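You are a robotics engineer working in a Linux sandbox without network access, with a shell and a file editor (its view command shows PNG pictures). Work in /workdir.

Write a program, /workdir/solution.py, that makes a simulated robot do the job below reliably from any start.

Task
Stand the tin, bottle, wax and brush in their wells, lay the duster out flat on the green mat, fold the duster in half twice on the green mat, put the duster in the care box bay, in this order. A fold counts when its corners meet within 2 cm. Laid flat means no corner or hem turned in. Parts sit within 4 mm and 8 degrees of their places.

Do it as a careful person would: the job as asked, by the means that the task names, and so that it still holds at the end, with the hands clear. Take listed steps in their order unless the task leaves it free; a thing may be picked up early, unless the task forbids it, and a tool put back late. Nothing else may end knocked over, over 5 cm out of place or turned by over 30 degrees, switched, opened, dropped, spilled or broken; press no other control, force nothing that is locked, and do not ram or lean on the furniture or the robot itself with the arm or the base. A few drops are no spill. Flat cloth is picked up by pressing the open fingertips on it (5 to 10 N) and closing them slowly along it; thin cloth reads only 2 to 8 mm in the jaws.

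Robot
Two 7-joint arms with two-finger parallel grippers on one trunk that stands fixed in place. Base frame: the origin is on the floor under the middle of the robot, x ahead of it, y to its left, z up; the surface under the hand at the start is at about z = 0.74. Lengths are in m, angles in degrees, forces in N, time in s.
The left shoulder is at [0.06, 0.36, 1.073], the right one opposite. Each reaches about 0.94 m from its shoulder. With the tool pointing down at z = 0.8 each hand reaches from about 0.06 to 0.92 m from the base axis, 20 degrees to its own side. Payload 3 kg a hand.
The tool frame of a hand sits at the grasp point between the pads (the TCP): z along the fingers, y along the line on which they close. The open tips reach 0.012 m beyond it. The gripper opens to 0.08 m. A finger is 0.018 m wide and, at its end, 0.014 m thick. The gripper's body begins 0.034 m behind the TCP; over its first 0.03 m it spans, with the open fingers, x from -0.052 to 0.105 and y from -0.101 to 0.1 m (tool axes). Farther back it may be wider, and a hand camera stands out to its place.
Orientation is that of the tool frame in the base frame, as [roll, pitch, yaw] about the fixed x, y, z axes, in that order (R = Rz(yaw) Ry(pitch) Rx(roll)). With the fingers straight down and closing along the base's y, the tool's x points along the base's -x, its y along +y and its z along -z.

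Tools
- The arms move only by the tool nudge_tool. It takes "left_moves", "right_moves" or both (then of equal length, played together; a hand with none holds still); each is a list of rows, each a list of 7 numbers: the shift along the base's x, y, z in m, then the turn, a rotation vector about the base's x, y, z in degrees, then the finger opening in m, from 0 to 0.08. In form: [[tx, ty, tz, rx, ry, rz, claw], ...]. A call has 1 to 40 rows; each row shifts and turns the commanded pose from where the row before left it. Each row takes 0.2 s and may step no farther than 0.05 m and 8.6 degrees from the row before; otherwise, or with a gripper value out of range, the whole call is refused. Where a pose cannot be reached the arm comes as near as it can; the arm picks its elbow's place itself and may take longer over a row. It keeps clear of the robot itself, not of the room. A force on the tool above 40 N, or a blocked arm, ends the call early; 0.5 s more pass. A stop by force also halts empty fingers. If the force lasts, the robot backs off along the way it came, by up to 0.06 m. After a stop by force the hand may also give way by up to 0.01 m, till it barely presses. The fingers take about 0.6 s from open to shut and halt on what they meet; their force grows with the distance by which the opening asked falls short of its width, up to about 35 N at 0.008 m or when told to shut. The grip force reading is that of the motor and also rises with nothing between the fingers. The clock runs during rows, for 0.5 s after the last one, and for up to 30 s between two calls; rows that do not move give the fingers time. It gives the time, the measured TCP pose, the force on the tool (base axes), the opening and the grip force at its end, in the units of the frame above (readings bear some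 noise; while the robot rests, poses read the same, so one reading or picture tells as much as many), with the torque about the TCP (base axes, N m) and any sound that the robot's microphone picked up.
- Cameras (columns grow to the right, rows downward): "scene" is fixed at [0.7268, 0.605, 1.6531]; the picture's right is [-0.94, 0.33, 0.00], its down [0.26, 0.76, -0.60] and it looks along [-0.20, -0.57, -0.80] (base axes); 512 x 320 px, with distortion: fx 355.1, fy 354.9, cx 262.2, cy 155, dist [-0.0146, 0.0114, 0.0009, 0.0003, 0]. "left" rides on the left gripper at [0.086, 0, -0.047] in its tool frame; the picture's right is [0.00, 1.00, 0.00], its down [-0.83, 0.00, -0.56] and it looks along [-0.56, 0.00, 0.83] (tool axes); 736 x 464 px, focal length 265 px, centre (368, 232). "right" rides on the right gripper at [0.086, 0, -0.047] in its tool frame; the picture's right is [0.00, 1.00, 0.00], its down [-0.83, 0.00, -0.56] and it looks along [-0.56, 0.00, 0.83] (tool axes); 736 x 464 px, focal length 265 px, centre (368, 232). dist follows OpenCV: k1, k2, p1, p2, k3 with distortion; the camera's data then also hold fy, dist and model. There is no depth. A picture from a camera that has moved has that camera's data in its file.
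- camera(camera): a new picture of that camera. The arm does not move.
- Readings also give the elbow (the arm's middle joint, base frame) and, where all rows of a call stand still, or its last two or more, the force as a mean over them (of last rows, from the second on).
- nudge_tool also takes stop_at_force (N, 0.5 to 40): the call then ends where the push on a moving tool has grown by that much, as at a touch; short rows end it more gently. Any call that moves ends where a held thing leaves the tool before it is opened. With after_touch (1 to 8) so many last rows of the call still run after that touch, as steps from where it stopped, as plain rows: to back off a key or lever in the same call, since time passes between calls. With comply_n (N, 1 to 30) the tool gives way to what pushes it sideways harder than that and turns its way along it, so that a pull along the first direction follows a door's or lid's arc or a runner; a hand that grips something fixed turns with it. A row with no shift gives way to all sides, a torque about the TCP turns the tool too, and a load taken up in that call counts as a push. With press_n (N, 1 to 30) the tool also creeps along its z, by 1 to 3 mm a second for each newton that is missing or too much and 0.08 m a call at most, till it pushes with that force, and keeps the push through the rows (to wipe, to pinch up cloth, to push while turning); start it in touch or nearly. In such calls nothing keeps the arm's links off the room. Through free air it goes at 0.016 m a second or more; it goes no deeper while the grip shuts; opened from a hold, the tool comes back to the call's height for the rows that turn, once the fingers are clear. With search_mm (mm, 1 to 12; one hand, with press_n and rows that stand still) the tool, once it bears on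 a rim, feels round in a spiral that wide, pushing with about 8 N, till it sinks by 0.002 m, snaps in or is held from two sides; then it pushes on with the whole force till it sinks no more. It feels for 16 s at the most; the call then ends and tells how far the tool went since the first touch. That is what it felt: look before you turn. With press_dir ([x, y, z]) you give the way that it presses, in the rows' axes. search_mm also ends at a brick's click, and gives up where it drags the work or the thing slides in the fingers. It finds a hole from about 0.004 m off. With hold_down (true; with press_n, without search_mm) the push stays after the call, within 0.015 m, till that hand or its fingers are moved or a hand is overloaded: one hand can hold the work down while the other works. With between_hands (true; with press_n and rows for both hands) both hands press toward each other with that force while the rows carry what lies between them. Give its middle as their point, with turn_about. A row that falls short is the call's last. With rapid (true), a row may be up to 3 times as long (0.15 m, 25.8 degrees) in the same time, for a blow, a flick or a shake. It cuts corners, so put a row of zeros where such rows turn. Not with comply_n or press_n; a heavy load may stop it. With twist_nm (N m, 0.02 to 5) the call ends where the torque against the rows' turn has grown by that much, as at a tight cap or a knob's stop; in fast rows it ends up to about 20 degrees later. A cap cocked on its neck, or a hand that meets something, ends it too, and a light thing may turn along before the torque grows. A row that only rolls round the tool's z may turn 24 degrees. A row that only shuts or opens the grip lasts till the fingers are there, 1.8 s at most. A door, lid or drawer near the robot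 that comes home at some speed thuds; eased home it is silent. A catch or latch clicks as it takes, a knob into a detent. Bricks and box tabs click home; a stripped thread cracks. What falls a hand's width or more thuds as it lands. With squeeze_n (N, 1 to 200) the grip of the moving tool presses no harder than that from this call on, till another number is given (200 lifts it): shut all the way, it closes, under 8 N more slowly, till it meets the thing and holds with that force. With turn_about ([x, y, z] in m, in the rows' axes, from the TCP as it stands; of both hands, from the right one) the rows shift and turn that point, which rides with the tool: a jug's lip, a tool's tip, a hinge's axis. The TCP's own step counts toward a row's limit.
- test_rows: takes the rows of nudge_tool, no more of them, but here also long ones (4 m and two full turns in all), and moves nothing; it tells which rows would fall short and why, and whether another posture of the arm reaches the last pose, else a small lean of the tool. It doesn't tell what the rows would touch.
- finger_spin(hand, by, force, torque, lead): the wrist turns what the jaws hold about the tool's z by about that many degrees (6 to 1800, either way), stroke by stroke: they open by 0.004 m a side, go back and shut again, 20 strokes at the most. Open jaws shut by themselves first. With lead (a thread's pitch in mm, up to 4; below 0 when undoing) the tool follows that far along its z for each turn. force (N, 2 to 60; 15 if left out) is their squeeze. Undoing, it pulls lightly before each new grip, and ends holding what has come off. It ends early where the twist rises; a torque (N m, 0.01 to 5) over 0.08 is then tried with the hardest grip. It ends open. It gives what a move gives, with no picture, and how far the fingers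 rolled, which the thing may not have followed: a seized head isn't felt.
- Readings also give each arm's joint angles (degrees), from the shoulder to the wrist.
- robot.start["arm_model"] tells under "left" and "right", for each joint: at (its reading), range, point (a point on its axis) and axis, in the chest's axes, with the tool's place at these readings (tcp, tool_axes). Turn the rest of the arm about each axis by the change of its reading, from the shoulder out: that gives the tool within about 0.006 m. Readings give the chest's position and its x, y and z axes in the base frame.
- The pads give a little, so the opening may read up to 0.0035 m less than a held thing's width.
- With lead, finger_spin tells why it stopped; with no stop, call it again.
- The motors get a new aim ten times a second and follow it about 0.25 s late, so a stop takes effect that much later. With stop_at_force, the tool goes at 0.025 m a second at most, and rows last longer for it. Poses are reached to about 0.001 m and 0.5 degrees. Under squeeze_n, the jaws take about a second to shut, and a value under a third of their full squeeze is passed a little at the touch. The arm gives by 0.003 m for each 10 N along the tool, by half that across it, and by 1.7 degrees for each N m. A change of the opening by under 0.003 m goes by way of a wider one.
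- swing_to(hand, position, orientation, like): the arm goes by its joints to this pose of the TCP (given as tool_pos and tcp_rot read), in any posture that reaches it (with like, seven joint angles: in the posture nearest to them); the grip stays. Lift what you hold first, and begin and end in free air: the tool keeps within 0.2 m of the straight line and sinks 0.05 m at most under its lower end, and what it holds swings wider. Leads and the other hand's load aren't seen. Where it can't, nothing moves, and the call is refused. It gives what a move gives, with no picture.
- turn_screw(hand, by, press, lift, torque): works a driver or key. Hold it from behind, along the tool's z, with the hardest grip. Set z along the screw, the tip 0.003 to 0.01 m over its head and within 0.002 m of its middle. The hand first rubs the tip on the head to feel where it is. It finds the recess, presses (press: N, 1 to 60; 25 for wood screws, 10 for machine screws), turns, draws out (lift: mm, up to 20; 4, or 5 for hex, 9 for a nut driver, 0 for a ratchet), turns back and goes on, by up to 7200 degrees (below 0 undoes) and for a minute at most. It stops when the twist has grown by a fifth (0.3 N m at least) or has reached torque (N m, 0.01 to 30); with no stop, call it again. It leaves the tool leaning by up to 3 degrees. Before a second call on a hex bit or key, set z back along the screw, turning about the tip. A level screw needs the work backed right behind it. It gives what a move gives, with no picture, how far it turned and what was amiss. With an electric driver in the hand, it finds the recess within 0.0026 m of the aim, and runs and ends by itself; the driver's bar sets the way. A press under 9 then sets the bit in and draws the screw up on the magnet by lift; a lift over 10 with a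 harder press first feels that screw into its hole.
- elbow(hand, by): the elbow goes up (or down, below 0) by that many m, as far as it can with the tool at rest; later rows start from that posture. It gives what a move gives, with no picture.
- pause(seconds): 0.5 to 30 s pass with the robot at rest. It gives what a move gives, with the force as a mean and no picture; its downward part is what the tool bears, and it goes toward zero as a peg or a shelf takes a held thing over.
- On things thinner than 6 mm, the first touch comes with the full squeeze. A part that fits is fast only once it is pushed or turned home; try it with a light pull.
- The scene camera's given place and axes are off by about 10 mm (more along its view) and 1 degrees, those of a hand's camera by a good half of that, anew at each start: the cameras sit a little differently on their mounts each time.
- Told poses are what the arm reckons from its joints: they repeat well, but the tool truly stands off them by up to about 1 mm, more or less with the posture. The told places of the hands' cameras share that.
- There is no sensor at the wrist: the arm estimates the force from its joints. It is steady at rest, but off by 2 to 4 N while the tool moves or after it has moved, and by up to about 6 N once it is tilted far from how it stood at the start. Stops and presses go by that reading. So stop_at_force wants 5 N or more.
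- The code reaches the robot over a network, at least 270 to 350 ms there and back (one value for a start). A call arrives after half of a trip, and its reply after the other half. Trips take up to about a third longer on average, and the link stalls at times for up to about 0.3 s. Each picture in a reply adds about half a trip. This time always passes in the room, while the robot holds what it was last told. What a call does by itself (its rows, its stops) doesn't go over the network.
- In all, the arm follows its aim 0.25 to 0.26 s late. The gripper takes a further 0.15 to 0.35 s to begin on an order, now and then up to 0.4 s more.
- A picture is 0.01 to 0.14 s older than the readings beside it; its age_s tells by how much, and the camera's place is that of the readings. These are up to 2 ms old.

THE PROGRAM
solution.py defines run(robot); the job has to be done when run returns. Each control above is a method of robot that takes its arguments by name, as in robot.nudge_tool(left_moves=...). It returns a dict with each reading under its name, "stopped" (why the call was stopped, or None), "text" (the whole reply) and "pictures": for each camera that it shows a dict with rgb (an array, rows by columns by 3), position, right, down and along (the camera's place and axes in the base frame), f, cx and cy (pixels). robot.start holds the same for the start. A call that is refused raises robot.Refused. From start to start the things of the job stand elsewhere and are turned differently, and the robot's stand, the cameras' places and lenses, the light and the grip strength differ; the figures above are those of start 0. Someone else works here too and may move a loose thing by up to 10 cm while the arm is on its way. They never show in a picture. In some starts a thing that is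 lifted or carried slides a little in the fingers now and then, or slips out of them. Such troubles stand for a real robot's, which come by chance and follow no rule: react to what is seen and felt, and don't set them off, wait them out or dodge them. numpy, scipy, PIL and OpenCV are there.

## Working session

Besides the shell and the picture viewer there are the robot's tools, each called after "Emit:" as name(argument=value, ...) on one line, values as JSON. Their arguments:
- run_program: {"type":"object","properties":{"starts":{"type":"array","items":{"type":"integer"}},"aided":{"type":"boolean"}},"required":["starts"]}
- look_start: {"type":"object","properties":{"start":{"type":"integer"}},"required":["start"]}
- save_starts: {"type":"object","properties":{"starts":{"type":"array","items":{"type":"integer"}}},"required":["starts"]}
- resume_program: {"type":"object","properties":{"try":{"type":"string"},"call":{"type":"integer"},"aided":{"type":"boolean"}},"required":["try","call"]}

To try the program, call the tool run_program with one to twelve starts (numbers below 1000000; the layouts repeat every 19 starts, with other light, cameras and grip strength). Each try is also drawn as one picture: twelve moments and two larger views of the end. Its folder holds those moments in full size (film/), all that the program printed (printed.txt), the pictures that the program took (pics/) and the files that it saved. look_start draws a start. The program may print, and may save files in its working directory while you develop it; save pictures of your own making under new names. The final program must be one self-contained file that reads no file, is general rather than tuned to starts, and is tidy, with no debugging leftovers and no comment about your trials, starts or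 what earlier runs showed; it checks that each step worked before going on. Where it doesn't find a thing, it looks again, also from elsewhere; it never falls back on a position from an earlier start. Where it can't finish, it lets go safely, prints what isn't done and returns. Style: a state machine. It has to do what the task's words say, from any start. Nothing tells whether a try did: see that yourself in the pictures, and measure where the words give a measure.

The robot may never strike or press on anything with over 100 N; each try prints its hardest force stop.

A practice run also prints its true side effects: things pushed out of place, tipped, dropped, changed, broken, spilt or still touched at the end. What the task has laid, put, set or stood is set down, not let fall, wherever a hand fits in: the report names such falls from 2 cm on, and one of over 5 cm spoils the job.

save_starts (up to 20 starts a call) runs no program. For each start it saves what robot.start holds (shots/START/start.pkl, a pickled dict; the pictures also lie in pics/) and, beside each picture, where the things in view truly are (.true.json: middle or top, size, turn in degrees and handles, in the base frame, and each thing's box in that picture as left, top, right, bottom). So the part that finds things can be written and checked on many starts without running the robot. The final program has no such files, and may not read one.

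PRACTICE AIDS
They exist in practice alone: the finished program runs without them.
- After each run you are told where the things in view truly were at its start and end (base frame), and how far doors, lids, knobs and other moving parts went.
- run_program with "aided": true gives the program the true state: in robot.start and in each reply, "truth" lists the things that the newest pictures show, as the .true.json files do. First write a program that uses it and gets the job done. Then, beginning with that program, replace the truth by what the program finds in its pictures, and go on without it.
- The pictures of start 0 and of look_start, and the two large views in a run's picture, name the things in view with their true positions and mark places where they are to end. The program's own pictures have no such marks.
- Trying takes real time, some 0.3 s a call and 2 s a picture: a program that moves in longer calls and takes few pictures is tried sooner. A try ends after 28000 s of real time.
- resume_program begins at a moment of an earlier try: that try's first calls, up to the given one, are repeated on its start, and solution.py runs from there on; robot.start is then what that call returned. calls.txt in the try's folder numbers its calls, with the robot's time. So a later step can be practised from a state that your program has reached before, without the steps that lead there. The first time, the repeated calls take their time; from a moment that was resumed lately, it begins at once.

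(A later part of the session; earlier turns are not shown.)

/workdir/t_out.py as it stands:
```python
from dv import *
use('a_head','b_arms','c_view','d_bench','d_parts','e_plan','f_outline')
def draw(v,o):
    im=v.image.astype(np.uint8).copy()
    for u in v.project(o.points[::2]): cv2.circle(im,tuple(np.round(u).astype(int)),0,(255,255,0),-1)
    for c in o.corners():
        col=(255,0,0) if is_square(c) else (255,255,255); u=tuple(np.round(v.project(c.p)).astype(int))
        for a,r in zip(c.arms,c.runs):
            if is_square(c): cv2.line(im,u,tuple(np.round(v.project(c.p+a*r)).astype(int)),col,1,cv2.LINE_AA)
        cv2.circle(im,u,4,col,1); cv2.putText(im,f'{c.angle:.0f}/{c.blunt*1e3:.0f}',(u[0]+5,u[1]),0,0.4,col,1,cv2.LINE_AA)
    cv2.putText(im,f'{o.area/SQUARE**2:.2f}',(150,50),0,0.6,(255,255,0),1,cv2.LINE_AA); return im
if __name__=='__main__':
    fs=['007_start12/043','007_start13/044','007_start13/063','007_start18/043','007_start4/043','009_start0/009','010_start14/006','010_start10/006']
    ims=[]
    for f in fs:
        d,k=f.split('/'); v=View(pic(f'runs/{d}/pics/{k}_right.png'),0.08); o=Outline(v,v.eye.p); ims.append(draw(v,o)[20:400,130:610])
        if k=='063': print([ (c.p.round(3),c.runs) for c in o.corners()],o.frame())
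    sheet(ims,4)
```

```bash
cd /workdir; cat src/d_parts* src/e_plan*
```

```text
# ------------------------------------------------------------------ the parts

def lathe(*profile):
    """Corner points of a round solid from (radius, height) pairs."""
    return np.concatenate([circle(0, 0, r, z, 32)[0] for r, z in profile])


def block(half_x, half_y, bottom, top, bevel):
    low, high = np.array([-half_x, -half_y, bottom]), np.array([half_x, half_y, top])
    insets = [bevel * np.array(k) for k in itertools.product((0, 0.3, 0.42, 1), repeat=3)
              if sorted(k) in ([0, 1, 1], [0.3, 0.3, 1], [0.42] * 3)]
    return np.concatenate([box_corners(low + inset, high - inset) for inset in insets])


def inside(hull, uv, margin):
    """Which pixels lie more than the margin within a convex polygon."""
    contour = hull.astype(np.float32)
    return np.array([cv2.pointPolygonTest(contour, (float(u), float(v)), True) > margin
                     for u, v in uv])


def silhouettes(solids, pose, view):
    """The visible outlines of convex solids, as points and tangents in their own frame."""
    rims = []
    for corners in solids:
        uv = view.project(placed(pose, corners))
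        order = cv2.convexHull(uv.astype(np.float32), returnPoints=False)[:, 0]
        rims.append((corners[order], uv[order]))
    eye = (view.eye.p - pose.p) @ pose.R
    curves = []
    for k, (rim, _) in enumerate(rims):
        ring = np.vstack([rim, rim[:1]])
        steps = np.diff(ring, axis=0)
        length = np.r_[0, np.cumsum(np.linalg.norm(steps, axis=1))]
        at = np.arange(0.001, length[-1], 0.002)
        piece = np.searchsorted(length, at) - 1
        tangents = steps[piece] / np.diff(length)[piece, None]
        points = ring[piece] + tangents * (at - length[piece])[:, None]
        keep = np.ones(len(points), bool)
        for j, (_, hull) in enumerate(rims):
            between = (solids[j].mean(0) - solids[k].mean(0))[2]
            if j != k and between * (eye[2] - solids[k][:, 2].mean() - between / 2) > 0:
                keep &= ~inside(hull, view.project(placed(pose, points)), -1.0)
        curves.append((points[keep], tangents[keep]))
    return curves


Layer = namedtuple("Layer", "corners top side")


class Part:
    """A part as a stack of convex layers with their colours; its origin is under its foot.

    Between the two heights of `label` its colour is not known.
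    """

    def __init__(self, name, key, layers, rests, is_round, sure, label=(0, 0)):
        self.name, self.key, self.layers, self.is_round = name, key, layers, is_round
        self.sure, self.label = sure, label
        self.solids = [layer.corners for layer in layers]
        self.corners = np.concatenate(self.solids)
        self.size = np.ptp(self.corners, axis=0)
        self.middle = self.size[2] / 2 * UP
        self.rests = [np.eye(3)] + [turn(r) for r in rests]
        self.paints = sorted({paint for layer in layers for paint in layer[1:]})
        self._cover(layers)

    def _cover(self, layers):
        """Spread points with their normals and paints over the outside."""
        random, skin = np.random.default_rng(0), []
        hulls = [ConvexHull(solid) for solid in self.solids]
        for layer, hull in zip(layers, hulls):
            faces = layer.corners[hull.simplices]
            areas = np.linalg.norm(np.cross(*np.diff(faces, axis=1).transpose(1, 0, 2)), axis=1)
            count = int(200 * hull.area / sum(h.area for h in hulls))
            picks = np.searchsorted(np.cumsum(areas) / areas.sum(), (np.arange(count) + 0.5) / count)
            points = (faces[picks] * random.dirichlet(np.ones(3), count)[..., None]).sum(1)
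            normals = hull.equations[picks, :3]
            paints = np.where(normals[:, 2] > 0.9, *[self.paints.index(p) for p in layer[1:]])
            out = np.all([((points + gap * normals) @ h.equations[:, :3].T + h.equations[:, 3]).max(1) > 0
                          for h in hulls for gap in (0.0001, 0.004)], 0)
            out &= (points[:, 2] <= self.label[0]) | (points[:, 2] > self.label[1])
            skin.append((points[out], normals[out], paints[out]))
        self.points, self.normals, self.paint = joined(*skin)

    def sunk(self, depth):
        """What shows of the part when it stands this deep in a well."""
        layers = [layer._replace(corners=np.maximum(layer.corners, [-1, -1, depth]))
                  for layer in self.layers]
        return Part(self.name, self.key, layers, [], self.is_round, self.sure, self.label)

    def resting(self, xy, yaw, rest, level):
        """The pose in which the part's middle is over xy and it lies on the given level."""
        R = turn(yaw * UP) @ rest
        return Pose(at_height(np.r_[xy[:2], 0] - R @ self.middle,
                              level - (self.corners @ R[2]).min()), R)

    def match(self, views, p, R):
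        """How well the colours in the views agree with each of many poses, from 0 to 1."""
        points = p[:, None] + self.points @ R.transpose(0, 2, 1)
        normals = self.normals @ R.transpose(0, 2, 1)
        spokes = np.array([compass(a)[:2] for a in range(0, 360, 30)])
        total, count = 0, 0.02
        for view in views:
            rays = view.eye.p - points
            distance = np.linalg.norm(rays, axis=2)
            uv = np.clip(view.project(points), -10, 2000)
            facing = np.maximum((rays * normals).sum(2) / distance, 0)
            weight = facing * sample(view.free, uv) / facing.sum(1, keepdims=True)
            alike = np.choose(self.paint, [sample(view.likeness(p), uv) for p in self.paints])
            rim = np.take_along_axis(uv, np.argmax(uv @ spokes.T, 1)[..., None], 1)
            halo = rim + spokes * (2 + 0.004 * view.focal[0] / distance.mean(1))[:, None, None]
            spill = sample(view.likeness(self.key), halo).mean(1)
            total = total + (weight * (alike - 0.7 * spill[:, None])).sum(1)
            count = count + weight.sum(1)
        return total / np.maximum(count, 0.5)

    def fit(self, views, pose, motions, reaches):
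        """Fit the outline to the edges, moving it by the motions: rows of a shift and a turn."""

        def outline(x, near):
            moved, shown = (nudged(pose, v @ motions, self.middle) for v in (x, near))
            return [edges_of(view, moved, curve, layer.side) for view in views
                    for layer, curve in zip(self.layers, silhouettes(self.solids, shown, view))
                    if len(curve[0])]

        x, share = fit_outline(outline, np.zeros(len(motions)), np.ones(len(motions)), reaches)
        pose = nudged(pose, x @ motions, self.middle)
        self.last = share, float(self.match(views, pose.p[None], pose.R[None])[0])  # DEV
        return pose, share * float(self.match(views, pose.p[None], pose.R[None])[0])


PARTS = {part.name: part for part in (
    Part("tin", "tin glare",
         [Layer(lathe((0.024, 0), (0.024, 0.018)), "tin", "tin"),
          Layer(lathe((0.0237, 0.018), (0.0237, 0.0265), (0.0225, 0.0278)), "pale", "pale black"),
          Layer(lathe((0.0212, 0.0278), (0.0212, 0.028)), "tin glare", "tin glare")],
         [(90, 0, 0), (180, 0, 0)], True, 0.4),
    Part("bottle", "amber", [Layer(lathe((0.014, 0), (0.015, 0.001), (0.015, 0.052), (0.007, 0.06)),
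                                   "amber", "amber"),
                             Layer(lathe((0.009, 0.0635), (0.009, 0.078)), "black sheen", "black")],
         [(90, 0, 0)], True, 0.45, (0.012, 0.045)),
    Part("wax", "wax", [Layer(block(0.017, 0.012, 0, 0.034, 0.0015), "wax", "wax")],
         [(90, 0, 0)], False, 0.7),
    Part("brush", "beech", [Layer(block(0.028, 0.011, 0, 0.016, 0.0005), "black", "black"),
                            Layer(block(0.029, 0.012, 0.016, 0.034, 0.004), "beech", "beech")],
         [(90, 0, 0)], False, 0.55))}
SLIDING = np.diag([0.004, 0.004, 0.0005, 0.3, 0.3, 6])


def ground_level(box, p):
    """Height of what a part would stand on at this place."""
    x, y, _ = (at_height(p, TABLE_Z) - box.p) @ box.R
    if abs(x) > BOX_HALF[0] or abs(y) > BOX_HALF[1]:
        return TABLE_Z
    return TABLE_Z + (INSERT_Z if x > INSERT_X else FLOOR_Z)


def likely_places(part, views, middle, half):
    """The spots that most look like a small patch of the part's key colour."""
    height = 0.045 if part.name == "bottle" else 0.028
    chart = Chart(at_height(middle, TABLE_Z + height), half, 0.003)
    colour = chart.merge(views, lambda v: v.likeness(part.key))
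    patch = cv2.GaussianBlur(colour, (0, 0), 3) - cv2.GaussianBlur(colour, (0, 0), 9)
    rows, columns = np.nonzero((patch == ndimage.maximum_filter(patch, 13)) & (patch > 0.02))
    return [chart.place((columns[k], rows[k])) for k in np.argsort(-patch[rows, columns])[:6]]


def search_round(part, views, spot, rest, level, random):
    """The best match of colours near a spot, by ever narrower random tries."""
    base = part.resting((0, 0), 0, rest, level)
    best = np.array([[spot[0], spot[1], 0.0]])
    for shift, spin in ((0.012, 180), (0.006, 60), (0.003, 25), (0.0015, 8)):
        tries = np.vstack([best, best[random.integers(len(best), size=150)]
                           + random.normal(size=(150, 3)) * (shift, shift, spin)])
        spins = Rotation.from_rotvec(tries[:, 2:] * UP, degrees=True).as_matrix()
        scores = part.match(views, tries * [1, 1, 0] + spins @ base.p, spins @ rest)
        best = tries[np.argsort(-scores)[:8]]
    return scores.max(), part.resting(best[0], best[0, 2], rest, level)


def find_part(part, views, box, middle, half):
    """Pose of a part that rests within a square, and how sure that is, from 0 to 1."""
    spots, found = likely_places(part, views, middle, half), [(None, 0.0)]
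    random = np.random.default_rng(1)
    for rest in part.rests:
        guesses = [search_round(part, views, s, rest, ground_level(box, s), random)
                   for s in spots + spots[:1] * 2]
        for _, pose in sorted(guesses, key=lambda g: -g[0])[:4]:
            pose, sure = part.fit(views, pose, SLIDING, (8, 5, 3, 2))
            found.append((pose, sure * (1 if pose.R[2, 2] > 0.9 else 0.85)))
        if max(sure for _, sure in found) > part.sure:
            break
    return max(found, key=lambda f: f[1])


# ------------------------------------------------------------------ planning a transfer

Obstacle = namedtuple("Obstacle", "pose half is_round")
Transfer = namedtuple("Transfer", "cost hand pick place goal width")
CARRY_Z = 0.78
RELEASE_GAP = 0.006


def lattice(low, high, counts):
    return np.array(list(itertools.product(*map(np.linspace, low, high, counts))))


HAND_BODY = np.vstack([lattice((-0.021, -0.101, -0.036), (0.021, 0.101, -0.036), (3, 15, 1)),
                       lattice((-0.027, -0.101, -0.1), (0.027, 0.101, -0.056), (2, 15, 3)),
                       lattice((-0.052, -0.02, -0.074), (-0.035, 0.02, -0.034), (2, 3, 3)),
                       lattice((0.072, -0.018, -0.07), (0.105, 0.018, -0.034), (2, 3, 2)),
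                       lattice((0.035, 0, -0.075), (0.06, 0, -0.075), (3, 1, 1))])
FINGER = np.vstack([lattice((-0.009, 0, -0.006), (0.009, 0.014, 0.012), (3, 3, 3)),
                    lattice((-0.011, 0.006, -0.034), (0.011, 0.026, -0.02), (2, 3, 2))])


def hand_points(jaw):
    finger = FINGER + [0, jaw / 2, 0]
    return np.vstack([finger, finger * [1, -1, 1], HAND_BODY])


def arm_balls(hand, pose):
    """Centres of balls of 0.058 m radius that hold the wrist and the forearm."""
    wrist = wrist_of(hand, pose)
    return np.vstack([placed(pose, [(0, 0, -0.15), (0, 0, -WRIST_TO_TCP)]),
                      np.linspace(wrist, elbow_of(hand, wrist), 9)[:6]])


def gap_to(obstacles, points):
    """Least distance from the points to the table and the obstacles, below zero inside."""
    points = points.reshape(-1, 3)
    gap = points[:, 2].min() - TABLE_Z
    for pose, half, is_round in obstacles:
        local = abs((points - pose.p) @ pose.R)
        if is_round:
            local[:, 0], local[:, 1] = np.hypot(local[:, 0], local[:, 1]), 0
        out = local - half
        gap = min(gap, (np.linalg.norm(np.maximum(out, 0), axis=1) + np.minimum(out.max(1), 0)).min())
    return gap


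def part_obstacles(part, pose):
    return [Obstacle(Pose(placed(pose, (solid.min(0) + solid.max(0)) / 2), pose.R),
                     np.ptp(solid, axis=0) / 2, part.is_round) for solid in part.solids]


def box_obstacles(box):
    x, y = BOX_HALF
    blocks = [((-x, -y, 0), (x, y, FLOOR_Z)), ((INSERT_X, -y, 0), (x, y, INSERT_Z)),
              ((-x, -y, 0), (BOX_WALL - x, y, RIM_Z)), ((x - BOX_WALL, -y, 0), (x, y, RIM_Z)),
              ((-x, -y, 0), (x, BOX_WALL - y, RIM_Z)), ((-x, y - BOX_WALL, 0), (x, y, RIM_Z))]
    return [Obstacle(Pose(placed(box, (low + high) / 2), box.R), (high - low) / 2, False)
            for low, high in np.array(blocks)]


def well_pose(box, name):
    return Pose(placed(box, (WELL_X, WELL_Y[name], FLOOR_Z)), box.R)


def spun(pose, yaws):
    return [Pose(pose.p, turn(yaw * UP) @ pose.R) for yaw in yaws]


def grips(part, pose):
    """Ways to grip a part with level jaws: the tool's pose, the width held, and a cost."""
    corners = placed(pose, part.corners)
    middle, top = placed(pose, part.middle), corners[:, 2].max()
    upright = abs(pose.R[2, 2]) > 0.7
    level_axis = pose.R[:, 0] if upright else pose.R[:, 2]
    step = 15 if upright and part.is_round else 90
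    leans = (15, 0, -15, -25, -35, -42, -48) if upright else (45, 20, 0, -20, -45, -55, -70)
    if part.name == "bottle":
        middle = placed(pose, 0.05 * UP if upright else 0.042 * UP)
    for yaw, lean in itertools.product(bearing(level_axis) + np.arange(0, 360, step), leans):
        R = tool(yaw, lean)
        width, length = np.ptp(corners @ R[:, 1]), np.ptp(corners @ compass(yaw))
        tip = -(FINGER @ R[2]).min()
        z = top - (0.0115 if part.name == "tin" else 0.014) + tip
        if part.name == "bottle" or not upright:
            z = max(middle[2], corners[:, 2].min() + tip + 0.003)
        shifts = [0] if part.is_round or lean > -30 else [0, length / 2 - 0.011, length / 2 - 0.006]
        for shift in shifts if width < 0.066 else []:
            cost = (lean / 60) ** 2 + 20 * shift + 0.3 * (width > length + 0.002)
            yield Pose(at_height(middle + shift * compass(yaw), z), R), width, cost


class Planner:
    """Finds grips and routes that keep the hand and its load off the things round it."""

    def __init__(self, box, parts, duster):
        self.box, self.parts, self.duster = box, parts, duster

    def obstacles(self, but):
        return box_obstacles(self.box) + [o for name, pose in self.parts.items() if name != but
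                                          for o in part_obstacles(PARTS[name], pose)]

    def on_duster(self, points):
        """Share of the points that may be in the heap of cloth."""
        points = points.reshape(-1, 3)
        low = points[points[:, 2] < TABLE_Z + 0.05]
        return (self.duster.query(low[:, :2])[0] < 0.005).sum() / len(points)

    def standing_cost(self, hand, pose, jaw, obstacles):
        """Cost of bringing the hand straight down to a pose; infinite if that can't be done."""
        if not (within_reach(hand, pose) and within_reach(hand, raised(pose, 0.06))
                and pose.p[1] * SIDE[hand] > -0.3):
            return np.inf
        lifts = np.arange(0, 0.07, 0.012)[:, None, None] * UP
        points = placed(pose, hand_points(jaw))
        fingers, body = points[:2 * len(FINGER)], points[2 * len(FINGER):]
        gap = min(gap_to(obstacles, body + lifts), gap_to(obstacles, fingers + lifts) + 0.003,
                  gap_to(obstacles, arm_balls(hand, pose)) - 0.058)
        if gap < 0.0025:
            return np.inf
        return (150 * max(0, 0.009 - gap) + 40 * max(0, 0.02 - spare_reach(hand, pose))
                + 3 * self.on_duster(fingers))

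    def release_pose(self, place, width):
        """The place pose, raised as far as the fingers need to clear the rim of the box."""
        fingers = placed(place, hand_points(width + RELEASE_GAP))[:2 * len(FINGER)]
        for lift in np.arange(0, 0.0065, 0.001):
            if gap_to(box_obstacles(self.box), fingers + lift * UP) > 0.001:
                break
        return raised(place, lift)

    def transfers(self, part, pose, goals):
        """All ways to move a part to one of the goals in one grip, the best first."""
        obstacles, own = self.obstacles(part.name), part_obstacles(part, pose)
        found, known = [], {}
        for hand, (pick, width, cost) in itertools.product(HANDS, list(grips(part, pose))):
            cost += self.standing_cost(hand, pick, width + 0.014, obstacles)
            if cost == np.inf or gap_to(own, placed(pick, HAND_BODY)) < 0.003:
                continue
            for goal in goals:
                place = chain(goal, chain(inverse(pose), pick))
                key = (hand, *np.round(np.r_[place.p * 500, place.R.ravel() * 20]))
                if key not in known:
                    known[key] = self.standing_cost(hand, self.release_pose(place, width),
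                                                    width + RELEASE_GAP, obstacles)
                if known[key] < np.inf:
                    twist = unwound_yaw(hand, place)[1] - unwound_yaw(hand, pick)[1]
                    found.append(Transfer(cost + known[key] + (twist / 200) ** 2,
                                          hand, pick, place, goal, width))
        return sorted(found, key=lambda transfer: transfer.cost)

    def to_well(self, part, pose):
        yaws = range(0, 360, 15 if part.is_round else 180)
        return self.transfers(part, pose, spun(well_pose(self.box, part.name), yaws))

    def to_bay(self, part, pose):
        """Ways to stand a part up in the bay so that a new grip can take it to its well."""
        goals = []
        for y in (0.0, -0.05, 0.05):
            spot = Pose(placed(self.box, BAY_MIDDLE + [0, y, 0]), self.box.R)
            others = self.obstacles(part.name)[len(box_obstacles(self.box)):]
            if gap_to(others, spot.p + 0.03 * UP) > 0.029:
                goals += spun(spot, range(0, 360, 30))
        return self.transfers(part, pose, goals)

    def route(self, part, transfer, end):
        """Way points from the pick to the end pose, low but clear of everything."""
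        hand, pick = transfer.hand, transfer.pick
        load = placed(chain(inverse(transfer.place), transfer.goal), part.points)
        points = np.vstack([load, hand_points(transfer.width)])
        obstacles, best = self.obstacles(part.name), (np.inf, None)
        detours = [None] + [BAY_MIDDLE + [x, y, 0] for x in (0, -0.1, -0.2) for y in (0, -0.1, 0.1)]

        def at_level(pose, z):
            return raised(pose, z - placed(pose, load)[:, 2].min())

        for z, detour in itertools.product((CARRY_Z, CARRY_Z + 0.015, CARRY_Z + 0.06), detours):
            way = [at_level(pick, z), at_level(end, z)]
            if detour is not None:
                halfway = blend(hand, *way, [0.5])[0]
                way.insert(1, at_level(Pose(placed(self.box, detour), halfway.R), z))
            poses = [p for a, b in zip(way, way[1:]) for p in blend(hand, a, b, np.linspace(0, 1, 20))]
            cloud = np.array([placed(p, points) for p in poses])
            gap = min(gap_to(obstacles, cloud), gap_to(
                obstacles, np.array([arm_balls(hand, p) for p in poses])) - 0.058)
            cost = (sum(norm(b.p - a.p) for a, b in zip(way, way[1:])) + 20 * (z - CARRY_Z)
                    + 300 * max(0, 0.006 - gap) + 30 * max(0, 0.013 - gap)
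                    + 10 * self.on_duster(cloud[:, :len(load)]))
            if cost < best[0] and all(within_reach(hand, p) for p in poses):
                best = (cost, way + [end])
        return best[1]
```

```bash
cd /workdir; cat src/g_seat* src/exp3*; cat show.sh tops.py
```

```text
# ------------------------------------------------------------------ looking round

SEEN, SEATED = 0.27, 0.15
WELL_DEPTH = INSERT_Z - FLOOR_Z
SUNK = {name: part.sunk(WELL_DEPTH) for name, part in PARTS.items()}
ASIDE = [(0, 0, 0), (0.06, 0.08, -0.03), (0.02, -0.1, 0), (0, 0.12, 0.02), (0.08, -0.05, -0.05)]


class Bench:
    """What the cameras have told of the things on the table."""

    def __init__(self, robot, arms):
        self.robot, self.arms = robot, arms
        self.errors = {h: np.zeros(6) for h in HANDS}
        self.casts = dict.fromkeys(HANDS)
        self.mat = self.box = None
        self.parts, self.seated = {}, set()
        self.duster = cKDTree([(0, 0)])

    def picture(self, hand):
        picture = self.robot.camera(camera=hand)["pictures"][hand]
        pickle.dump((self.errors, self.casts, self.mat and tuple(self.mat), self.box and tuple(self.box)), open('cal.dev', 'wb'))  # DEV
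        return View(picture, self.arms.width(hand), self.errors[hand], self.casts[hand])

    def look(self, hand, pose):
        """A picture from an empty hand at this pose, or as near to it as the arm comes."""
        self.arms.park(OTHER[hand])
        way = self.arms.overhead(**{hand: pose})
        stopped = self.arms.feel(way[0], {**way[1], hand + "_jaw": 0.08}, way[2], still(hand))
        if stopped:
            raise Setback(stopped)
        return self.picture(hand)

    def survey(self, attempt):
        """Find the mat and the box, and by their lines how the cameras sit on the hands."""
        aside = np.array(ASIDE[attempt % len(ASIDE)])
        if attempt == 0:
            pictures = self.robot.start["pictures"]
        else:
            self.arms.park(*HANDS)
            pictures = {c: self.robot.camera(camera=c)["pictures"][c] for c in (*HANDS, "scene")}
        views = {h: [View(pictures[h], self.arms.width(h))] for h in HANDS}
        score, mat = find_mat([View(pictures["scene"]), *views["left"], *views["right"]])
        spot = aside + (mat.p if score > 0.4 else BENCH_MIDDLE)
        for offset, *angles in (((-0.03, 0.12, 0), 90, 25, 0.36), ((-0.09, 0, 0), 180, 0, 0.4)):
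            views["right"].append(self.look("right", eye_pose(spot + offset, *angles)))
        score, box = find_box(views["left"] + views["right"])
        spot = aside + (box.p if score > 0.3 else BENCH_MIDDLE + [0, 0.2, 0])
        for offset, *angles in (((-0.1, -0.08, 0), -90, 25, 0.34), ((-0.14, -0.03, 0), 180, 0, 0.38)):
            views["left"].append(self.look("left", eye_pose(spot + offset, *angles)))
        both = views["left"] + views["right"]
        (mat_score, mat), (box_score, box) = find_mat(both), find_box(both)
        if mat_score < 0.5 or box_score < 0.3:
            raise Setback("the mat or the box is not in sight")
        mat, box, errors, share = calibrate(views, mat, box)
        log('survey', mat_score, box_score, share, mat.p, box.p, bearing(box.R[:, 0]))  # DEV
        if share < 0.55:
            raise Setback("the outlines of the mat and the box are not clear")
        self.mat, self.box, self.errors = mat, box, errors
        self.casts = {h: views[h][-1].cast for h in HANDS}
        views = {h: [view.corrected(errors[h]) for view in views[h]] for h in HANDS}
        self.note_parts(views["left"][1:] + views["right"][2:])

    def overview(self, attempt):
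        """Look over the table from above, and bring the places of the things up to date."""
        spot = self.box.p + [-0.13, -0.08, 0] + ASIDE[attempt % len(ASIDE)]
        view = self.look("left", eye_pose(spot, 180, 0, 0.42))
        if fit_box([view], self.box, STANDING, (4, 2))[1] < 0.4:
            self.survey(attempt + 1)
        else:
            self.note_parts([view])

    def note_parts(self, views):
        chart = Chart(at_height(self.mat.p, TABLE_Z + 0.015), 0.36, 0.005)
        self.duster = cKDTree(np.vstack([
            chart.points[chart.merge(views, lambda v: v.blueness()) > 0.03][:, :2], (0, 0)]))
        for name, part in PARTS.items():
            in_well = self.in_well(name, views)
            if name in self.seated and in_well > SEATED:
                continue
            pose, sure = self.parts.pop(name, None), 0
            if pose is not None and name not in self.seated:
                pose, sure = part.fit(views, pose, SLIDING, (4, 2))
            if sure < part.sure:
                pose, sure = find_part(part, views, self.box, (self.mat.p + self.box.p) / 2, 0.48)
            log('noted', name, sure, off_truth(self.robot, part, pose))  # DEV
            self.seated.discard(name)
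            if in_well > max(SEATED, sure - 0.1):
                self.parts[name] = well_pose(self.box, name)
                self.seated.add(name)
            elif sure > SEEN:
                self.parts[name] = pose

    def in_well(self, name, views):
        """How sure it is that the part stands in its well."""
        well = well_pose(self.box, name)
        pose, sure = SUNK[name].fit(views, well, SLIDING / 4, (4, 2))
        log('seated?', name, sure, (pose.p - well.p) * 1000, off_truth(self.robot, PARTS[name], well))  # DEV
        return sure if norm(pose.p - well.p) < 0.004 else 0.0


# ------------------------------------------------------------------ standing a part in its well

STANDING = [0.002, 0.002, 0.001, 0.2, 0.2, 0.4]


class Seating:
    """Takes one part to its well, or first to the bay where no single grip will do."""

    def __init__(self, bench, part):
        self.bench, self.arms, self.part = bench, bench.arms, part
        self.transfer = self.planner = self.held = None
        self.to_well = True

    def plan(self):
        bench, part, before = self.bench, self.part, self.transfer
        self.planner, pose = Planner(bench.box, bench.parts, bench.duster), bench.parts[part.name]
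        for self.to_well in (True, False):
            transfers = (self.planner.to_well if self.to_well else self.planner.to_bay)(part, pose)
            if before:
                transfers.sort(key=lambda t: t.cost + (t.hand != before.hand)
                               + norm(turn_of(t.pick.R @ before.pick.R.T)) / 60)
            for transfer in transfers[:12]:
                route = self.planner.route(part, transfer, transfer.place)
                if route and (self.to_well or self.planner.to_well(part, transfer.goal)):
                    way = [*self.arms.overhead(**{transfer.hand: transfer.pick}),
                           *[{transfer.hand: pose} for pose in route]]
                    if self.arms.can_follow(*way):
                        self.transfer = transfer
                        log('plan', part.name, self.to_well, transfer.hand, transfer.cost, [(unwound_yaw(transfer.hand, p)[1], norm(tilt_and_yaw(p.R)[0])) for p in (transfer.pick, transfer.place)])  # DEV
                        return
        raise Setback(f"no grip is open on the {part.name}")

    def pick(self):
        """Look at the part from just above until it stays where it is, and grip it."""
        bench, arms, part = self.bench, self.arms, self.part
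        self.plan()
        for _ in range(5):
            expected, before = bench.parts[part.name], self.transfer
            view = bench.look(before.hand, raised(before.pick, 0.07))
            pose, sure = find_part(part, [view], bench.box, expected.p, 0.15)
            log('close', part.name, sure, off_truth(bench.robot, part, pose))  # DEV
            if sure < SEEN:
                raise Setback(f"the {part.name} is not where it was")
            bench.parts[part.name] = pose
            self.plan()
            if self.transfer.hand == before.hand and norm(self.transfer.pick.p - before.pick.p) < 0.015:
                break
        hand, pick, width = self.transfer.hand, self.transfer.pick, self.transfer.width
        arms.move({hand: raised(pick, 0.06), hand + "_jaw": width + 0.014}, still(hand))
        if arms.feel({hand: pick}, step=0.01, stop_at_force=9):
            raise Setback(f"the hand met something over the {part.name}")
        arms.move({hand + "_jaw": 0}, still(hand))
        if not -0.006 < arms.width(hand) - width < 0.004:
            raise Setback(f"the {part.name} is not squarely in the jaws")
        self.held = chain(inverse(self.transfer.place), self.transfer.goal)

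    def carry(self):
        hand = self.transfer.hand
        route = self.planner.route(self.part, self.transfer, self.transfer.place)
        self.arms.move(*[{hand: pose} for pose in route[:-1]], still(hand), step=0.03)

    def sight(self):
        """The tool pose that stands the part at its goal, from one picture of the part and the box."""
        bench, part, hand = self.bench, self.part, self.transfer.hand
        view, now = bench.picture(hand), self.arms.pose(hand)
        x, y, z = now.R.T
        slides = np.array([[*0.003 * x, 0, 0, 0], [*0.003 * z, 0, 0, 0], [0, 0, 0, *4 * y],
                           [*0.0007 * y, 0, 0, 0], [0, 0, 0, *0.5 * x], [0, 0, 0, *0.5 * z]])
        pose, sure = max((part.fit([view], chain(now, self.held), slides, reaches)
                          for reaches in ((5, 3, 2), (16, 10, 5, 3, 2))), key=lambda fit: fit[1])
        for name in (*bench.seated, part.name):
            view.hide(placed(pose if name == part.name else bench.parts[name], PARTS[name].corners))
        box, share = fit_box([view], bench.box, STANDING, (8, 5, 3, 2))
        log('sight', part.name, sure, off_truth(bench.robot, part, pose), 'slid', (pose.p - chain(now, self.held).p) * 1000, turn_of(pose.R @ chain(now, self.held).R.T), 'box', share, (well_pose(box, part.name).p - well_pose(bench.box, part.name).p) * 1000)  # DEV
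        if sure > SEEN:
            self.held = chain(inverse(now), pose)
        if share < 0.35:
            raise Setback("the box is not where it was")
        goal = chain(box, chain(inverse(bench.box), self.transfer.goal))
        return chain(Pose(goal.p, self.transfer.goal.R), inverse(self.held))

    def set_down(self):
        arms, hand = self.arms, self.transfer.hand
        place = self.sight()
        for attempt in range(4):
            arms.move({hand: Pose(at_height(place.p, arms.aim[hand].p[2]), place.R)},
                      {hand: raised(place, WELL_DEPTH + 0.007)}, still(hand), step=0.02)
            place = self.sight()
            lowest = self.planner.release_pose(place, self.transfer.width)
            arms.move({hand: raised(place, WELL_DEPTH + 0.004)}, still(hand))
            arms.feel({hand: lowest}, step=0.003, stop_at_force=7)
            log('inserted', (arms.pose(hand).p - place.p) * 1000, (lowest.p - place.p) * 1000)  # DEV
            if self.to_well and arms.pose(hand).p[2] > place.p[2] + 0.008:
                arms.feel(still(hand), press_n=8, search_mm=5, press_dir=[0, 0, -1])
                log('searched', (arms.pose(hand).p - place.p) * 1000, arms.reading['text'][:300])  # DEV
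            if not self.to_well or arms.pose(hand).p[2] < place.p[2] + 0.008:
                break
            arms.move({hand: raised(arms.aim[hand], 0.008)})
        else:
            raise Setback(f"the {self.part.name} does not go into its well")
        arms.move({hand + "_jaw": self.transfer.width + RELEASE_GAP}, still(hand))
        arms.move({hand: raised(arms.aim[hand], 0.03), "step": 0.01},
                  {hand: raised(arms.aim[hand], 0.07)}, still(hand))
        self.bench.parts[self.part.name] = self.transfer.goal
        if self.to_well:
            if self.bench.in_well(self.part.name, [self.bench.picture(hand)]) < SEATED:
                raise Setback(f"the {self.part.name} does not sit in its well")
            self.bench.seated.add(self.part.name)


def run(robot):
    robot=Spy(robot); A=Arms(robot); B=Bench(robot,A); B.survey(0); fails=0; fresh=True
    while len(B.seated)<4 and fails<4:
        try:
            if not fresh: B.overview(fails)
            fresh=False
            name=next(n for n in PARTS if n not in B.seated)
            if name not in B.parts: raise Setback('not seen '+name)
            S=Seating(B,PARTS[name]); S.pick(); S.carry(); S.set_down()
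        except Setback as e:
            fails+=1; log('SETBACK',e); print('SETBACK',e)
            for h in HANDS:
                if A.jaw[h]<0.01:
                    A.feel({h:A.aim[h].p-0.05*UP},stop_at_force=7); A.feel({h+'_jaw':A.width(h)+0.012},still(h))
                if A.aim[h].p[2]<0.85: A.feel({h:raised(A.aim[h],0.07)})
    B.overview(0)
    A.park(*HANDS)
#!/bin/bash
# show.sh run-glob : the log lines that are not robot calls (plus stopped calls)
for d in $(ls -d runs/$1 | sort -V); do echo "== $d"; grep -v '^#[0-9]* pic' $d/log.txt | grep -E -v '^#.*(\] +|\} )$' | sed -E 's/([0-9]\.[0-9]{3})[0-9]+/\1/g; s/, /,/g' | grep -E "${2:-.}" | cut -c1-${3:-200}; done
# tops.py run-glob cols scale : the top views of the duster with outlines and true corners
from t_out import *
import re
def shots(d):
    out={}
    with open(d+'/shots.pkl','rb') as f:
        while True:
            try: s=pickle.load(f); out[os.path.basename(s['file'])]=s
            except EOFError: return out
def views(d,tag='outline'):
    E,C,mat,box=pickle.load(open(d+'/cal.dev','rb')); S=shots(d); L=open(d+'/log.txt').read().split('\n')
    for i,l in enumerate(L):
        m=re.search(r'pic (\d+_(left|right)\.png)',l)
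        if m and re.match(tag,L[i+1]):
            act=next((x for x in L[i+2:i+5] if x.startswith('ACT')),'')
            yield m[1],View(pic(d+'/pics/'+m[1]),S[m[1]]['jaw'],E[m[2]],C[m[2]]),S[m[1]]['truth'].get('duster'),act,Pose(*mat)
if __name__=='__main__':
    ims=[]; cols=int(sys.argv[2]); sc=float(sys.argv[3]); sel=sys.argv[4] if len(sys.argv)>4 else ':'
    for d in sorted(glob.glob('runs/'+sys.argv[1]),key=lambda s:int(s.split('start')[-1])):
        row=[]
        for name,v,t,act,mat in eval('list(views(d))['+sel+']'):
            try: im=draw(v,Outline(v,mat.p-[0.1,0,0]))
            except Setback: im=v.image.astype(np.uint8)
            for c in (t['own_corners'] if t else []): cv2.drawMarker(im,tuple(np.round(v.project(np.array(c))).astype(int)),(255,0,255),1,6)
            im=im[15:345,175:575].copy(); cv2.putText(im,f"{d.split('start')[-1]}/{name[:3]} {act[4:]} {t['lies_open'] if t else ''}",(4,320),0,0.7,(255,255,0),2,cv2.LINE_AA)
            row.append(cv2.resize(im,None,fx=sc,fy=sc,interpolation=cv2.INTER_AREA))
        ims+=row
    sheet(ims,cols); print(len(ims))
```

```bash
cd /workdir; tail -n 75 runs/011_start9/log.txt | cut -c1-260; echo; tail -n 45 runs/011_start9/calls.txt | cut -c1-160
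```

```text
#42 t=132.8 r=272 left [0.4276, -0.1191, 1.0608] rot [-179.9, 0.0, 90.1] F [-0.7, 1.8, 0.6] w 0.0026 q [41, 10, 12, 107, -2, 63, -36]  
#42 t=132.8 r=272 right [0.4279, -0.3736, 1.0599] rot [-180.0, -0.1, -90.1] F [0.5, 0.6, 0.2] w 0.002 q [16, -33, -17, 151, -10, 61, -83]  
#43 pic 059_scene.png
#44 t=139.2 r=298 left [0.7544, -0.1199, 0.7693] rot [165.4, 9.8, 88.9] F [-0.7, 1.1, 1.4] w 0.0026 q [32, 76, 4, 45, -6, 41, -53]  
#44 t=139.2 r=298 right [0.7555, -0.3732, 0.7727] rot [-180.0, 0.4, -89.7] F [0.3, -0.3, 0.6] w 0.002 q [11, 51, -14, 89, 16, 42, -101]  
laid at [('left', array([ 0.7544, -0.1199,  0.7693]), 17.524503811007953), ('right', array([ 0.7555, -0.3732,  0.7727]), 0.4000000000000001)]
#45 t=141.2 r=305 left [0.7545, -0.1199, 0.7694] rot [165.4, 9.8, 88.9] F [-1.0, 1.4, 0.4] w 0.0304 q [32, 76, 4, 45, -6, 41, -53]  
#45 t=141.2 r=305 right [0.7555, -0.3733, 0.7727] rot [-180.0, 0.4, -89.7] F [0.6, -0.2, 0.4] w 0.0299 q [11, 51, -14, 89, 16, 42, -101]  
#46 t=142.9 r=310 left [0.7545, -0.1195, 0.8498] rot [165.2, 9.9, 88.9] F [-1.0, -0.1, 0.7] w 0.0304 q [32, 65, 5, 54, -6, 43, -53]  
#46 t=142.9 r=310 right [0.755, -0.3732, 0.8525] rot [180.0, 0.3, -89.7] F [-0.1, -1.5, -2.5] w 0.0299 q [11, 42, -15, 92, 14, 48, -99]  
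#47 t=147.8 r=315 left [0.4008, 0.5806, 1.0212] rot [179.7, 0.0, 134.9] F [0.5, 0.9, 1.4] w 0.0304 q [-13, -22, -20, 149, -10, 52, -70]  
#48 t=151.8 r=319 right [0.5315, -0.2811, 1.0733] rot [179.9, -33.8, 0.1] F [0.4, 0.1, -0.4] w 0.0798 q [15, -23, -7, 154, -26, 16, -150]  
#49 pic 067_right.png
outline 0.9585 True [([0.494, -0.402], 89, [0.29, 0.29], 4), ([0.784, -0.396], 95, [0.29, 0.29], 4), ([0.791, -0.105], 90, [0.29, 0.29], 2), ([0.499, -0.111], 92, [0.29, 0.29], 3)]
   TRUE 0.98 [[0.785, -0.108, 0.757], [0.789, -0.395, 0.741], [0.496, -0.401, 0.744], [0.5, -0.112, 0.741]] top 0.757
ACT fold1
#50 t=157.9 r=328 left [0.512, -0.1256, 0.8309] rot [179.7, 0.2, 88.9] F [-1.4, 1.2, 0.8] w 0.0304 q [33, 39, 16, 101, -15, 42, -35]  
#50 t=157.9 r=328 right [0.5051, -0.3876, 0.8307] rot [179.9, 0.1, -90.7] F [-1.1, -1.5, -0.2] w 0.0798 q [8, 12, -10, 148, 6, 21, -97]  
#51 pic 069_left.png
shift left [0.0403, 0.1548, 0.0] 0.2679
#52 pic 070_right.png
shift right [0.7656, -0.9553, 0.0] 0.3717
#53 t=161.1 r=335 left [0.512, -0.1255, 0.7573] rot [179.7, 0.2, 88.9] F [0.5, 0.7, 1.0] w 0.0406 q [35, 48, 13, 98, -17, 36, -34]  
#53 t=161.1 r=335 right [0.506, -0.3889, 0.7565] rot [179.9, 0.2, -90.7] F [1.2, -0.4, -1.2] w 0.0397 q [3, 25, -5, 144, 11, 11, -101]  
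#54 t=166.3 r=359 left [0.5128, -0.1263, 0.7541] rot [179.7, 0.3, 88.9] F [0.3, 0.9, 6.9] w 0.0026 q [35, 48, 13, 98, -17, 36, -34] {'press_n': 7} 
#54 t=166.3 r=359 right [0.5071, -0.3879, 0.7531] rot [-179.5, 0.3, -90.8] F [2.7, -1.4, 6.8] w 0.0099 q [2, 26, -4, 144, 11, 10, -102] {'press_n': 7} 
pinched [0.0026, 0.0099]
   TRUE 0.95 [[0.771, -0.104, 0.757], [0.779, -0.397, 0.741], [0.503, -0.4, 0.756], [0.513, -0.114, 0.741]] top 0.757
#55 t=170.5 r=379 left [0.7596, -0.1193, 0.7693] rot [165.1, 9.7, 87.5] F [-1.6, 1.0, 0.4] w 0.0026 q [29, 79, 12, 40, -15, 44, -52]  
#55 t=170.5 r=379 right [0.7526, -0.3806, 0.7687] rot [179.4, -0.1, -90.9] F [1.4, -1.1, -2.0] w 0.0026 q [4, 50, -6, 90, 7, 42, -95]  
folded at [('left', array([ 0.7596, -0.1193,  0.7693]), 17.719066616883083), ('right', array([ 0.7526, -0.3806,  0.7687]), 0.6082759525547132)]
#56 t=172.6 r=388 left [0.7594, -0.1191, 0.7689] rot [165.2, 9.6, 87.5] F [-1.4, 0.4, 1.7] w 0.0296 q [29, 79, 12, 40, -15, 44, -52]  
#56 t=172.6 r=388 right [0.7526, -0.3805, 0.7689] rot [179.5, -0.1, -90.9] F [1.6, -1.7, -2.1] w 0.0296 q [4, 50, -6, 90, 7, 41, -95]  
#57 t=174.2 r=394 left [0.7602, -0.119, 0.8477] rot [165.1, 9.6, 87.6] F [0.2, 0.6, -0.1] w 0.0296 q [28, 68, 13, 50, -15, 46, -51]  
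#57 t=174.2 r=394 right [0.7529, -0.3803, 0.8488] rot [179.5, -0.1, -90.9] F [1.3, 2.0, -1.5] w 0.0296 q [4, 41, -7, 92, 6, 48, -94]  
#58 t=179.2 r=399 left [0.399, 0.5796, 1.0198] rot [179.8, 0.0, 135.1] F [-0.5, 1.4, 1.4] w 0.0296 q [-24, -22, -9, 149, -4, 52, -74]  
#59 t=183.4 r=404 right [0.5325, -0.2792, 1.0729] rot [-179.9, -34.1, -0.2] F [-0.9, 0.3, -0.5] w 0.0795 q [7, -23, 1, 155, -18, 15, -155]  
#60 pic 081_right.png
outline 0.5088 True [([0.64, -0.403], 86, [0.15, 0.31], 3), ([0.789, -0.4], 98, [0.13, 0.15], 2), ([0.793, -0.106], 98, [0.14, 0.29], 2), ([0.648, -0.095], 83, [0.3, 0.14], 3)]
   TRUE 0.51 [[0.783, -0.106, 0.742], [0.773, -0.399, 0.741], [0.787, -0.4, 0.745], [0.783, -0.111, 0.758]] top 0.758
ACT fold2
#61 t=190.5 r=413 right [0.7187, -0.3921, 0.8305] rot [180.0, 0.1, 179.0] F [1.2, -0.5, 1.6] w 0.0795 q [4, 38, -7, 102, 7, 41, -6]  
#62 pic 083_right.png
shift right [0.0811, 0.2076, 0.0] 0.2876
#63 t=193.2 r=417 right [0.7198, -0.3923, 0.7577] rot [180.0, 0.1, 179.0] F [2.0, 0.8, 0.6] w 0.0397 q [3, 46, -6, 99, 8, 35, -7]  
#64 t=197.8 r=437 right [0.7201, -0.3917, 0.7538] rot [180.0, 0.4, 178.9] F [1.1, 0.1, 6.9] w 0.002 q [3, 47, -6, 99, 8, 34, -6] {'press_n': 7} 
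pinched [0.002]
   TRUE 0.52 [[0.783, -0.113, 0.742], [0.771, -0.409, 0.741], [0.789, -0.409, 0.748], [0.785, -0.12, 0.758]] top 0.758
#65 t=201.9 r=453 right [0.7212, -0.1277, 0.7688] rot [-180.0, -0.4, 178.9] F [0.5, 0.1, 0.8] w 0.002 q [22, 51, -4, 87, 4, 42, 18]  
folded at [('right', array([ 0.7212, -0.1277,  0.7688]), 0.4)]
#66 t=204.0 r=458 right [0.7214, -0.1275, 0.7683] rot [-180.0, -0.4, 179.0] F [0.7, 1.1, 0.8] w 0.0299 q [22, 51, -4, 87, 4, 42, 18]  
#67 t=205.7 r=462 right [0.7215, -0.1279, 0.8481] rot [-180.0, -0.3, 179.0] F [-1.1, 1.2, -1.4] w 0.0299 q [23, 42, -4, 90, 4, 48, 18]  
#68 t=212.3 r=468 right [0.5324, -0.2793, 1.0722] rot [179.9, -34.2, -0.1] F [0.3, 0.4, 0.3] w 0.08 q [13, -23, -5, 155, -25, 15, -150]  
#69 pic 092_right.png
outline 0.312 True [([0.644, -0.259], 112, [0.15, 0.15], 3), ([0.791, -0.319], 50, [0.02, 0.16], 0), ([0.805, -0.288], 110, [0.03, 0.02], 2), ([0.802, -0.115], 90, [0.15, 0.14], 3), ([0.649, -0.105], 85, [0.16, 0.15], 3)]
   TRUE 0.33 [[0.783, -0.113, 0.741], [0.808, -0.29, 0.741], [0.786, -0.118, 0.744], [0.796, -0.119, 0.75]] top 0.773
ACT stow
#70 t=219.3 r=477 right [0.7307, -0.1182, 0.8291] rot [179.8, 0.0, 178.2] F [2.0, 1.8, 0.7] w 0.08 q [22, 46, -3, 86, 3, 48, 20]  
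#71 pic 095_right.png
shift right [0.6971, 0.2344, 0.0] 0.4754
#72 t=222.1 r=482 right [0.7312, -0.1175, 0.7596] rot [179.8, 0.0, 178.2] F [0.4, 0.4, -1.1] w 0.04 q [22, 54, -3, 83, 3, 43, 20]  
#73 t=230.3 r=508 right [0.7325, -0.118, 0.7548] rot [179.8, 0.1, 178.2] F [2.0, -0.5, 6.6] w 0.0032 q [22, 55, -3, 83, 3, 42, 20] {'press_n': 7} 
pinched [0.0032]
   TRUE 0.33 [[0.783, -0.103, 0.742], [0.81, -0.281, 0.741], [0.784, -0.106, 0.756], [0.792, -0.111, 0.758]] top 0.772
#74 t=236.0 r=530 right [0.688, 0.1262, 0.7764] rot [-179.8, -0.2, -179.7] F [2.3, -0.7, 2.3] w 0.0032 q [38, 74, 0, 42, 0, 64, 38]  
#75 t=238.3 r=537 right [0.6884, 0.126, 0.7768] rot [-179.9, -0.2, -179.7] F [1.7, -0.1, 2.8] w 0.0302 q [38, 74, 0, 42, 0, 64, 38]  
#76 t=240.0 r=540 right [0.6886, 0.1263, 0.8569] rot [-179.8, -0.2, -179.7] F [0.8, -0.2, 1.2] w 0.0302 q [38, 65, 0, 48, 0, 68, 38]  
#77 t=246.3 r=548 right [0.5323, -0.281, 1.0729] rot [179.8, -33.9, -0.2] F [1.0, 1.0, -1.5] w 0.08 q [16, -23, -8, 154, -27, 16, -148]  
#78 pic 103_right.png
outline 0.3335 False [([0.679, -0.1], 86, [0.12, 0.06], 7), ([0.809, 0.007], 90, [0.07, 0.06], 3), ([0.597, 0.007], 116, [0.11, 0.15], 4)]
   TRUE 0.36 [[0.796, -0.007, 0.769], [0.744, -0.067, 0.769], [0.74, 0.144, 0.752], [0.747, 0.143, 0.757]] top 0.8
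#79 t=250.4 r=554 right [0.6231, 0.1058, 1.0432] rot [179.9, -34.0, -0.2] F [0.5, 1.0, -2.0] w 0.08 q [28, 24, 17, 98, -47, 42, -107]  
#80 pic 106_right.png
outline 0.3818 True [([0.666, -0.143], 71, [0.1, 0.1], 7), ([0.805, -0.013], 94, [0.06, 0.08], 4), ([0.751, 0.149], 89, [0.08, 0.1], 5), ([0.67, 0.14], 121, [0.17, 0.08], 0), ([0.594, -0.009], 118, [0.09, 0.17], 3)]
   TRUE 0.36 [[0.796, -0.007, 0.769], [0.744, -0.067, 0.769], [0.74, 0.144, 0.752], [0.747, 0.143, 0.757]] top 0.8

36 110.5 s camera
37 116.1 s nudge_tool
38 116.6 s camera
39 117.1 s camera
40 119.2 s nudge_tool
41 128.5 s nudge_tool
42 132.8 s nudge_tool
43 133.2 s camera
44 139.2 s nudge_tool
45 141.2 s nudge_tool
46 142.9 s nudge_tool
47 147.8 s nudge_tool
48 151.8 s nudge_tool
49 152.2 s camera
50 157.9 s nudge_tool
51 158.3 s camera
52 158.8 s camera
53 161.1 s nudge_tool
54 166.3 s nudge_tool
55 170.5 s nudge_tool
56 172.6 s nudge_tool
57 174.2 s nudge_tool
58 179.2 s nudge_tool
59 183.4 s nudge_tool
60 183.8 s camera
61 190.5 s nudge_tool
62 190.8 s camera
63 193.2 s nudge_tool
64 197.8 s nudge_tool
65 201.9 s nudge_tool
66 204.0 s nudge_tool
67 205.7 s nudge_tool
68 212.3 s nudge_tool
69 212.6 s camera
70 219.3 s nudge_tool
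71 219.6 s camera
72 222.1 s nudge_tool
73 230.3 s nudge_tool
74 236.0 s nudge_tool
75 238.3 s nudge_tool
76 240.0 s nudge_tool
77 246.3 s nudge_tool
78 246.7 s camera
79 250.4 s nudge_tool
80 250.7 s camera
```

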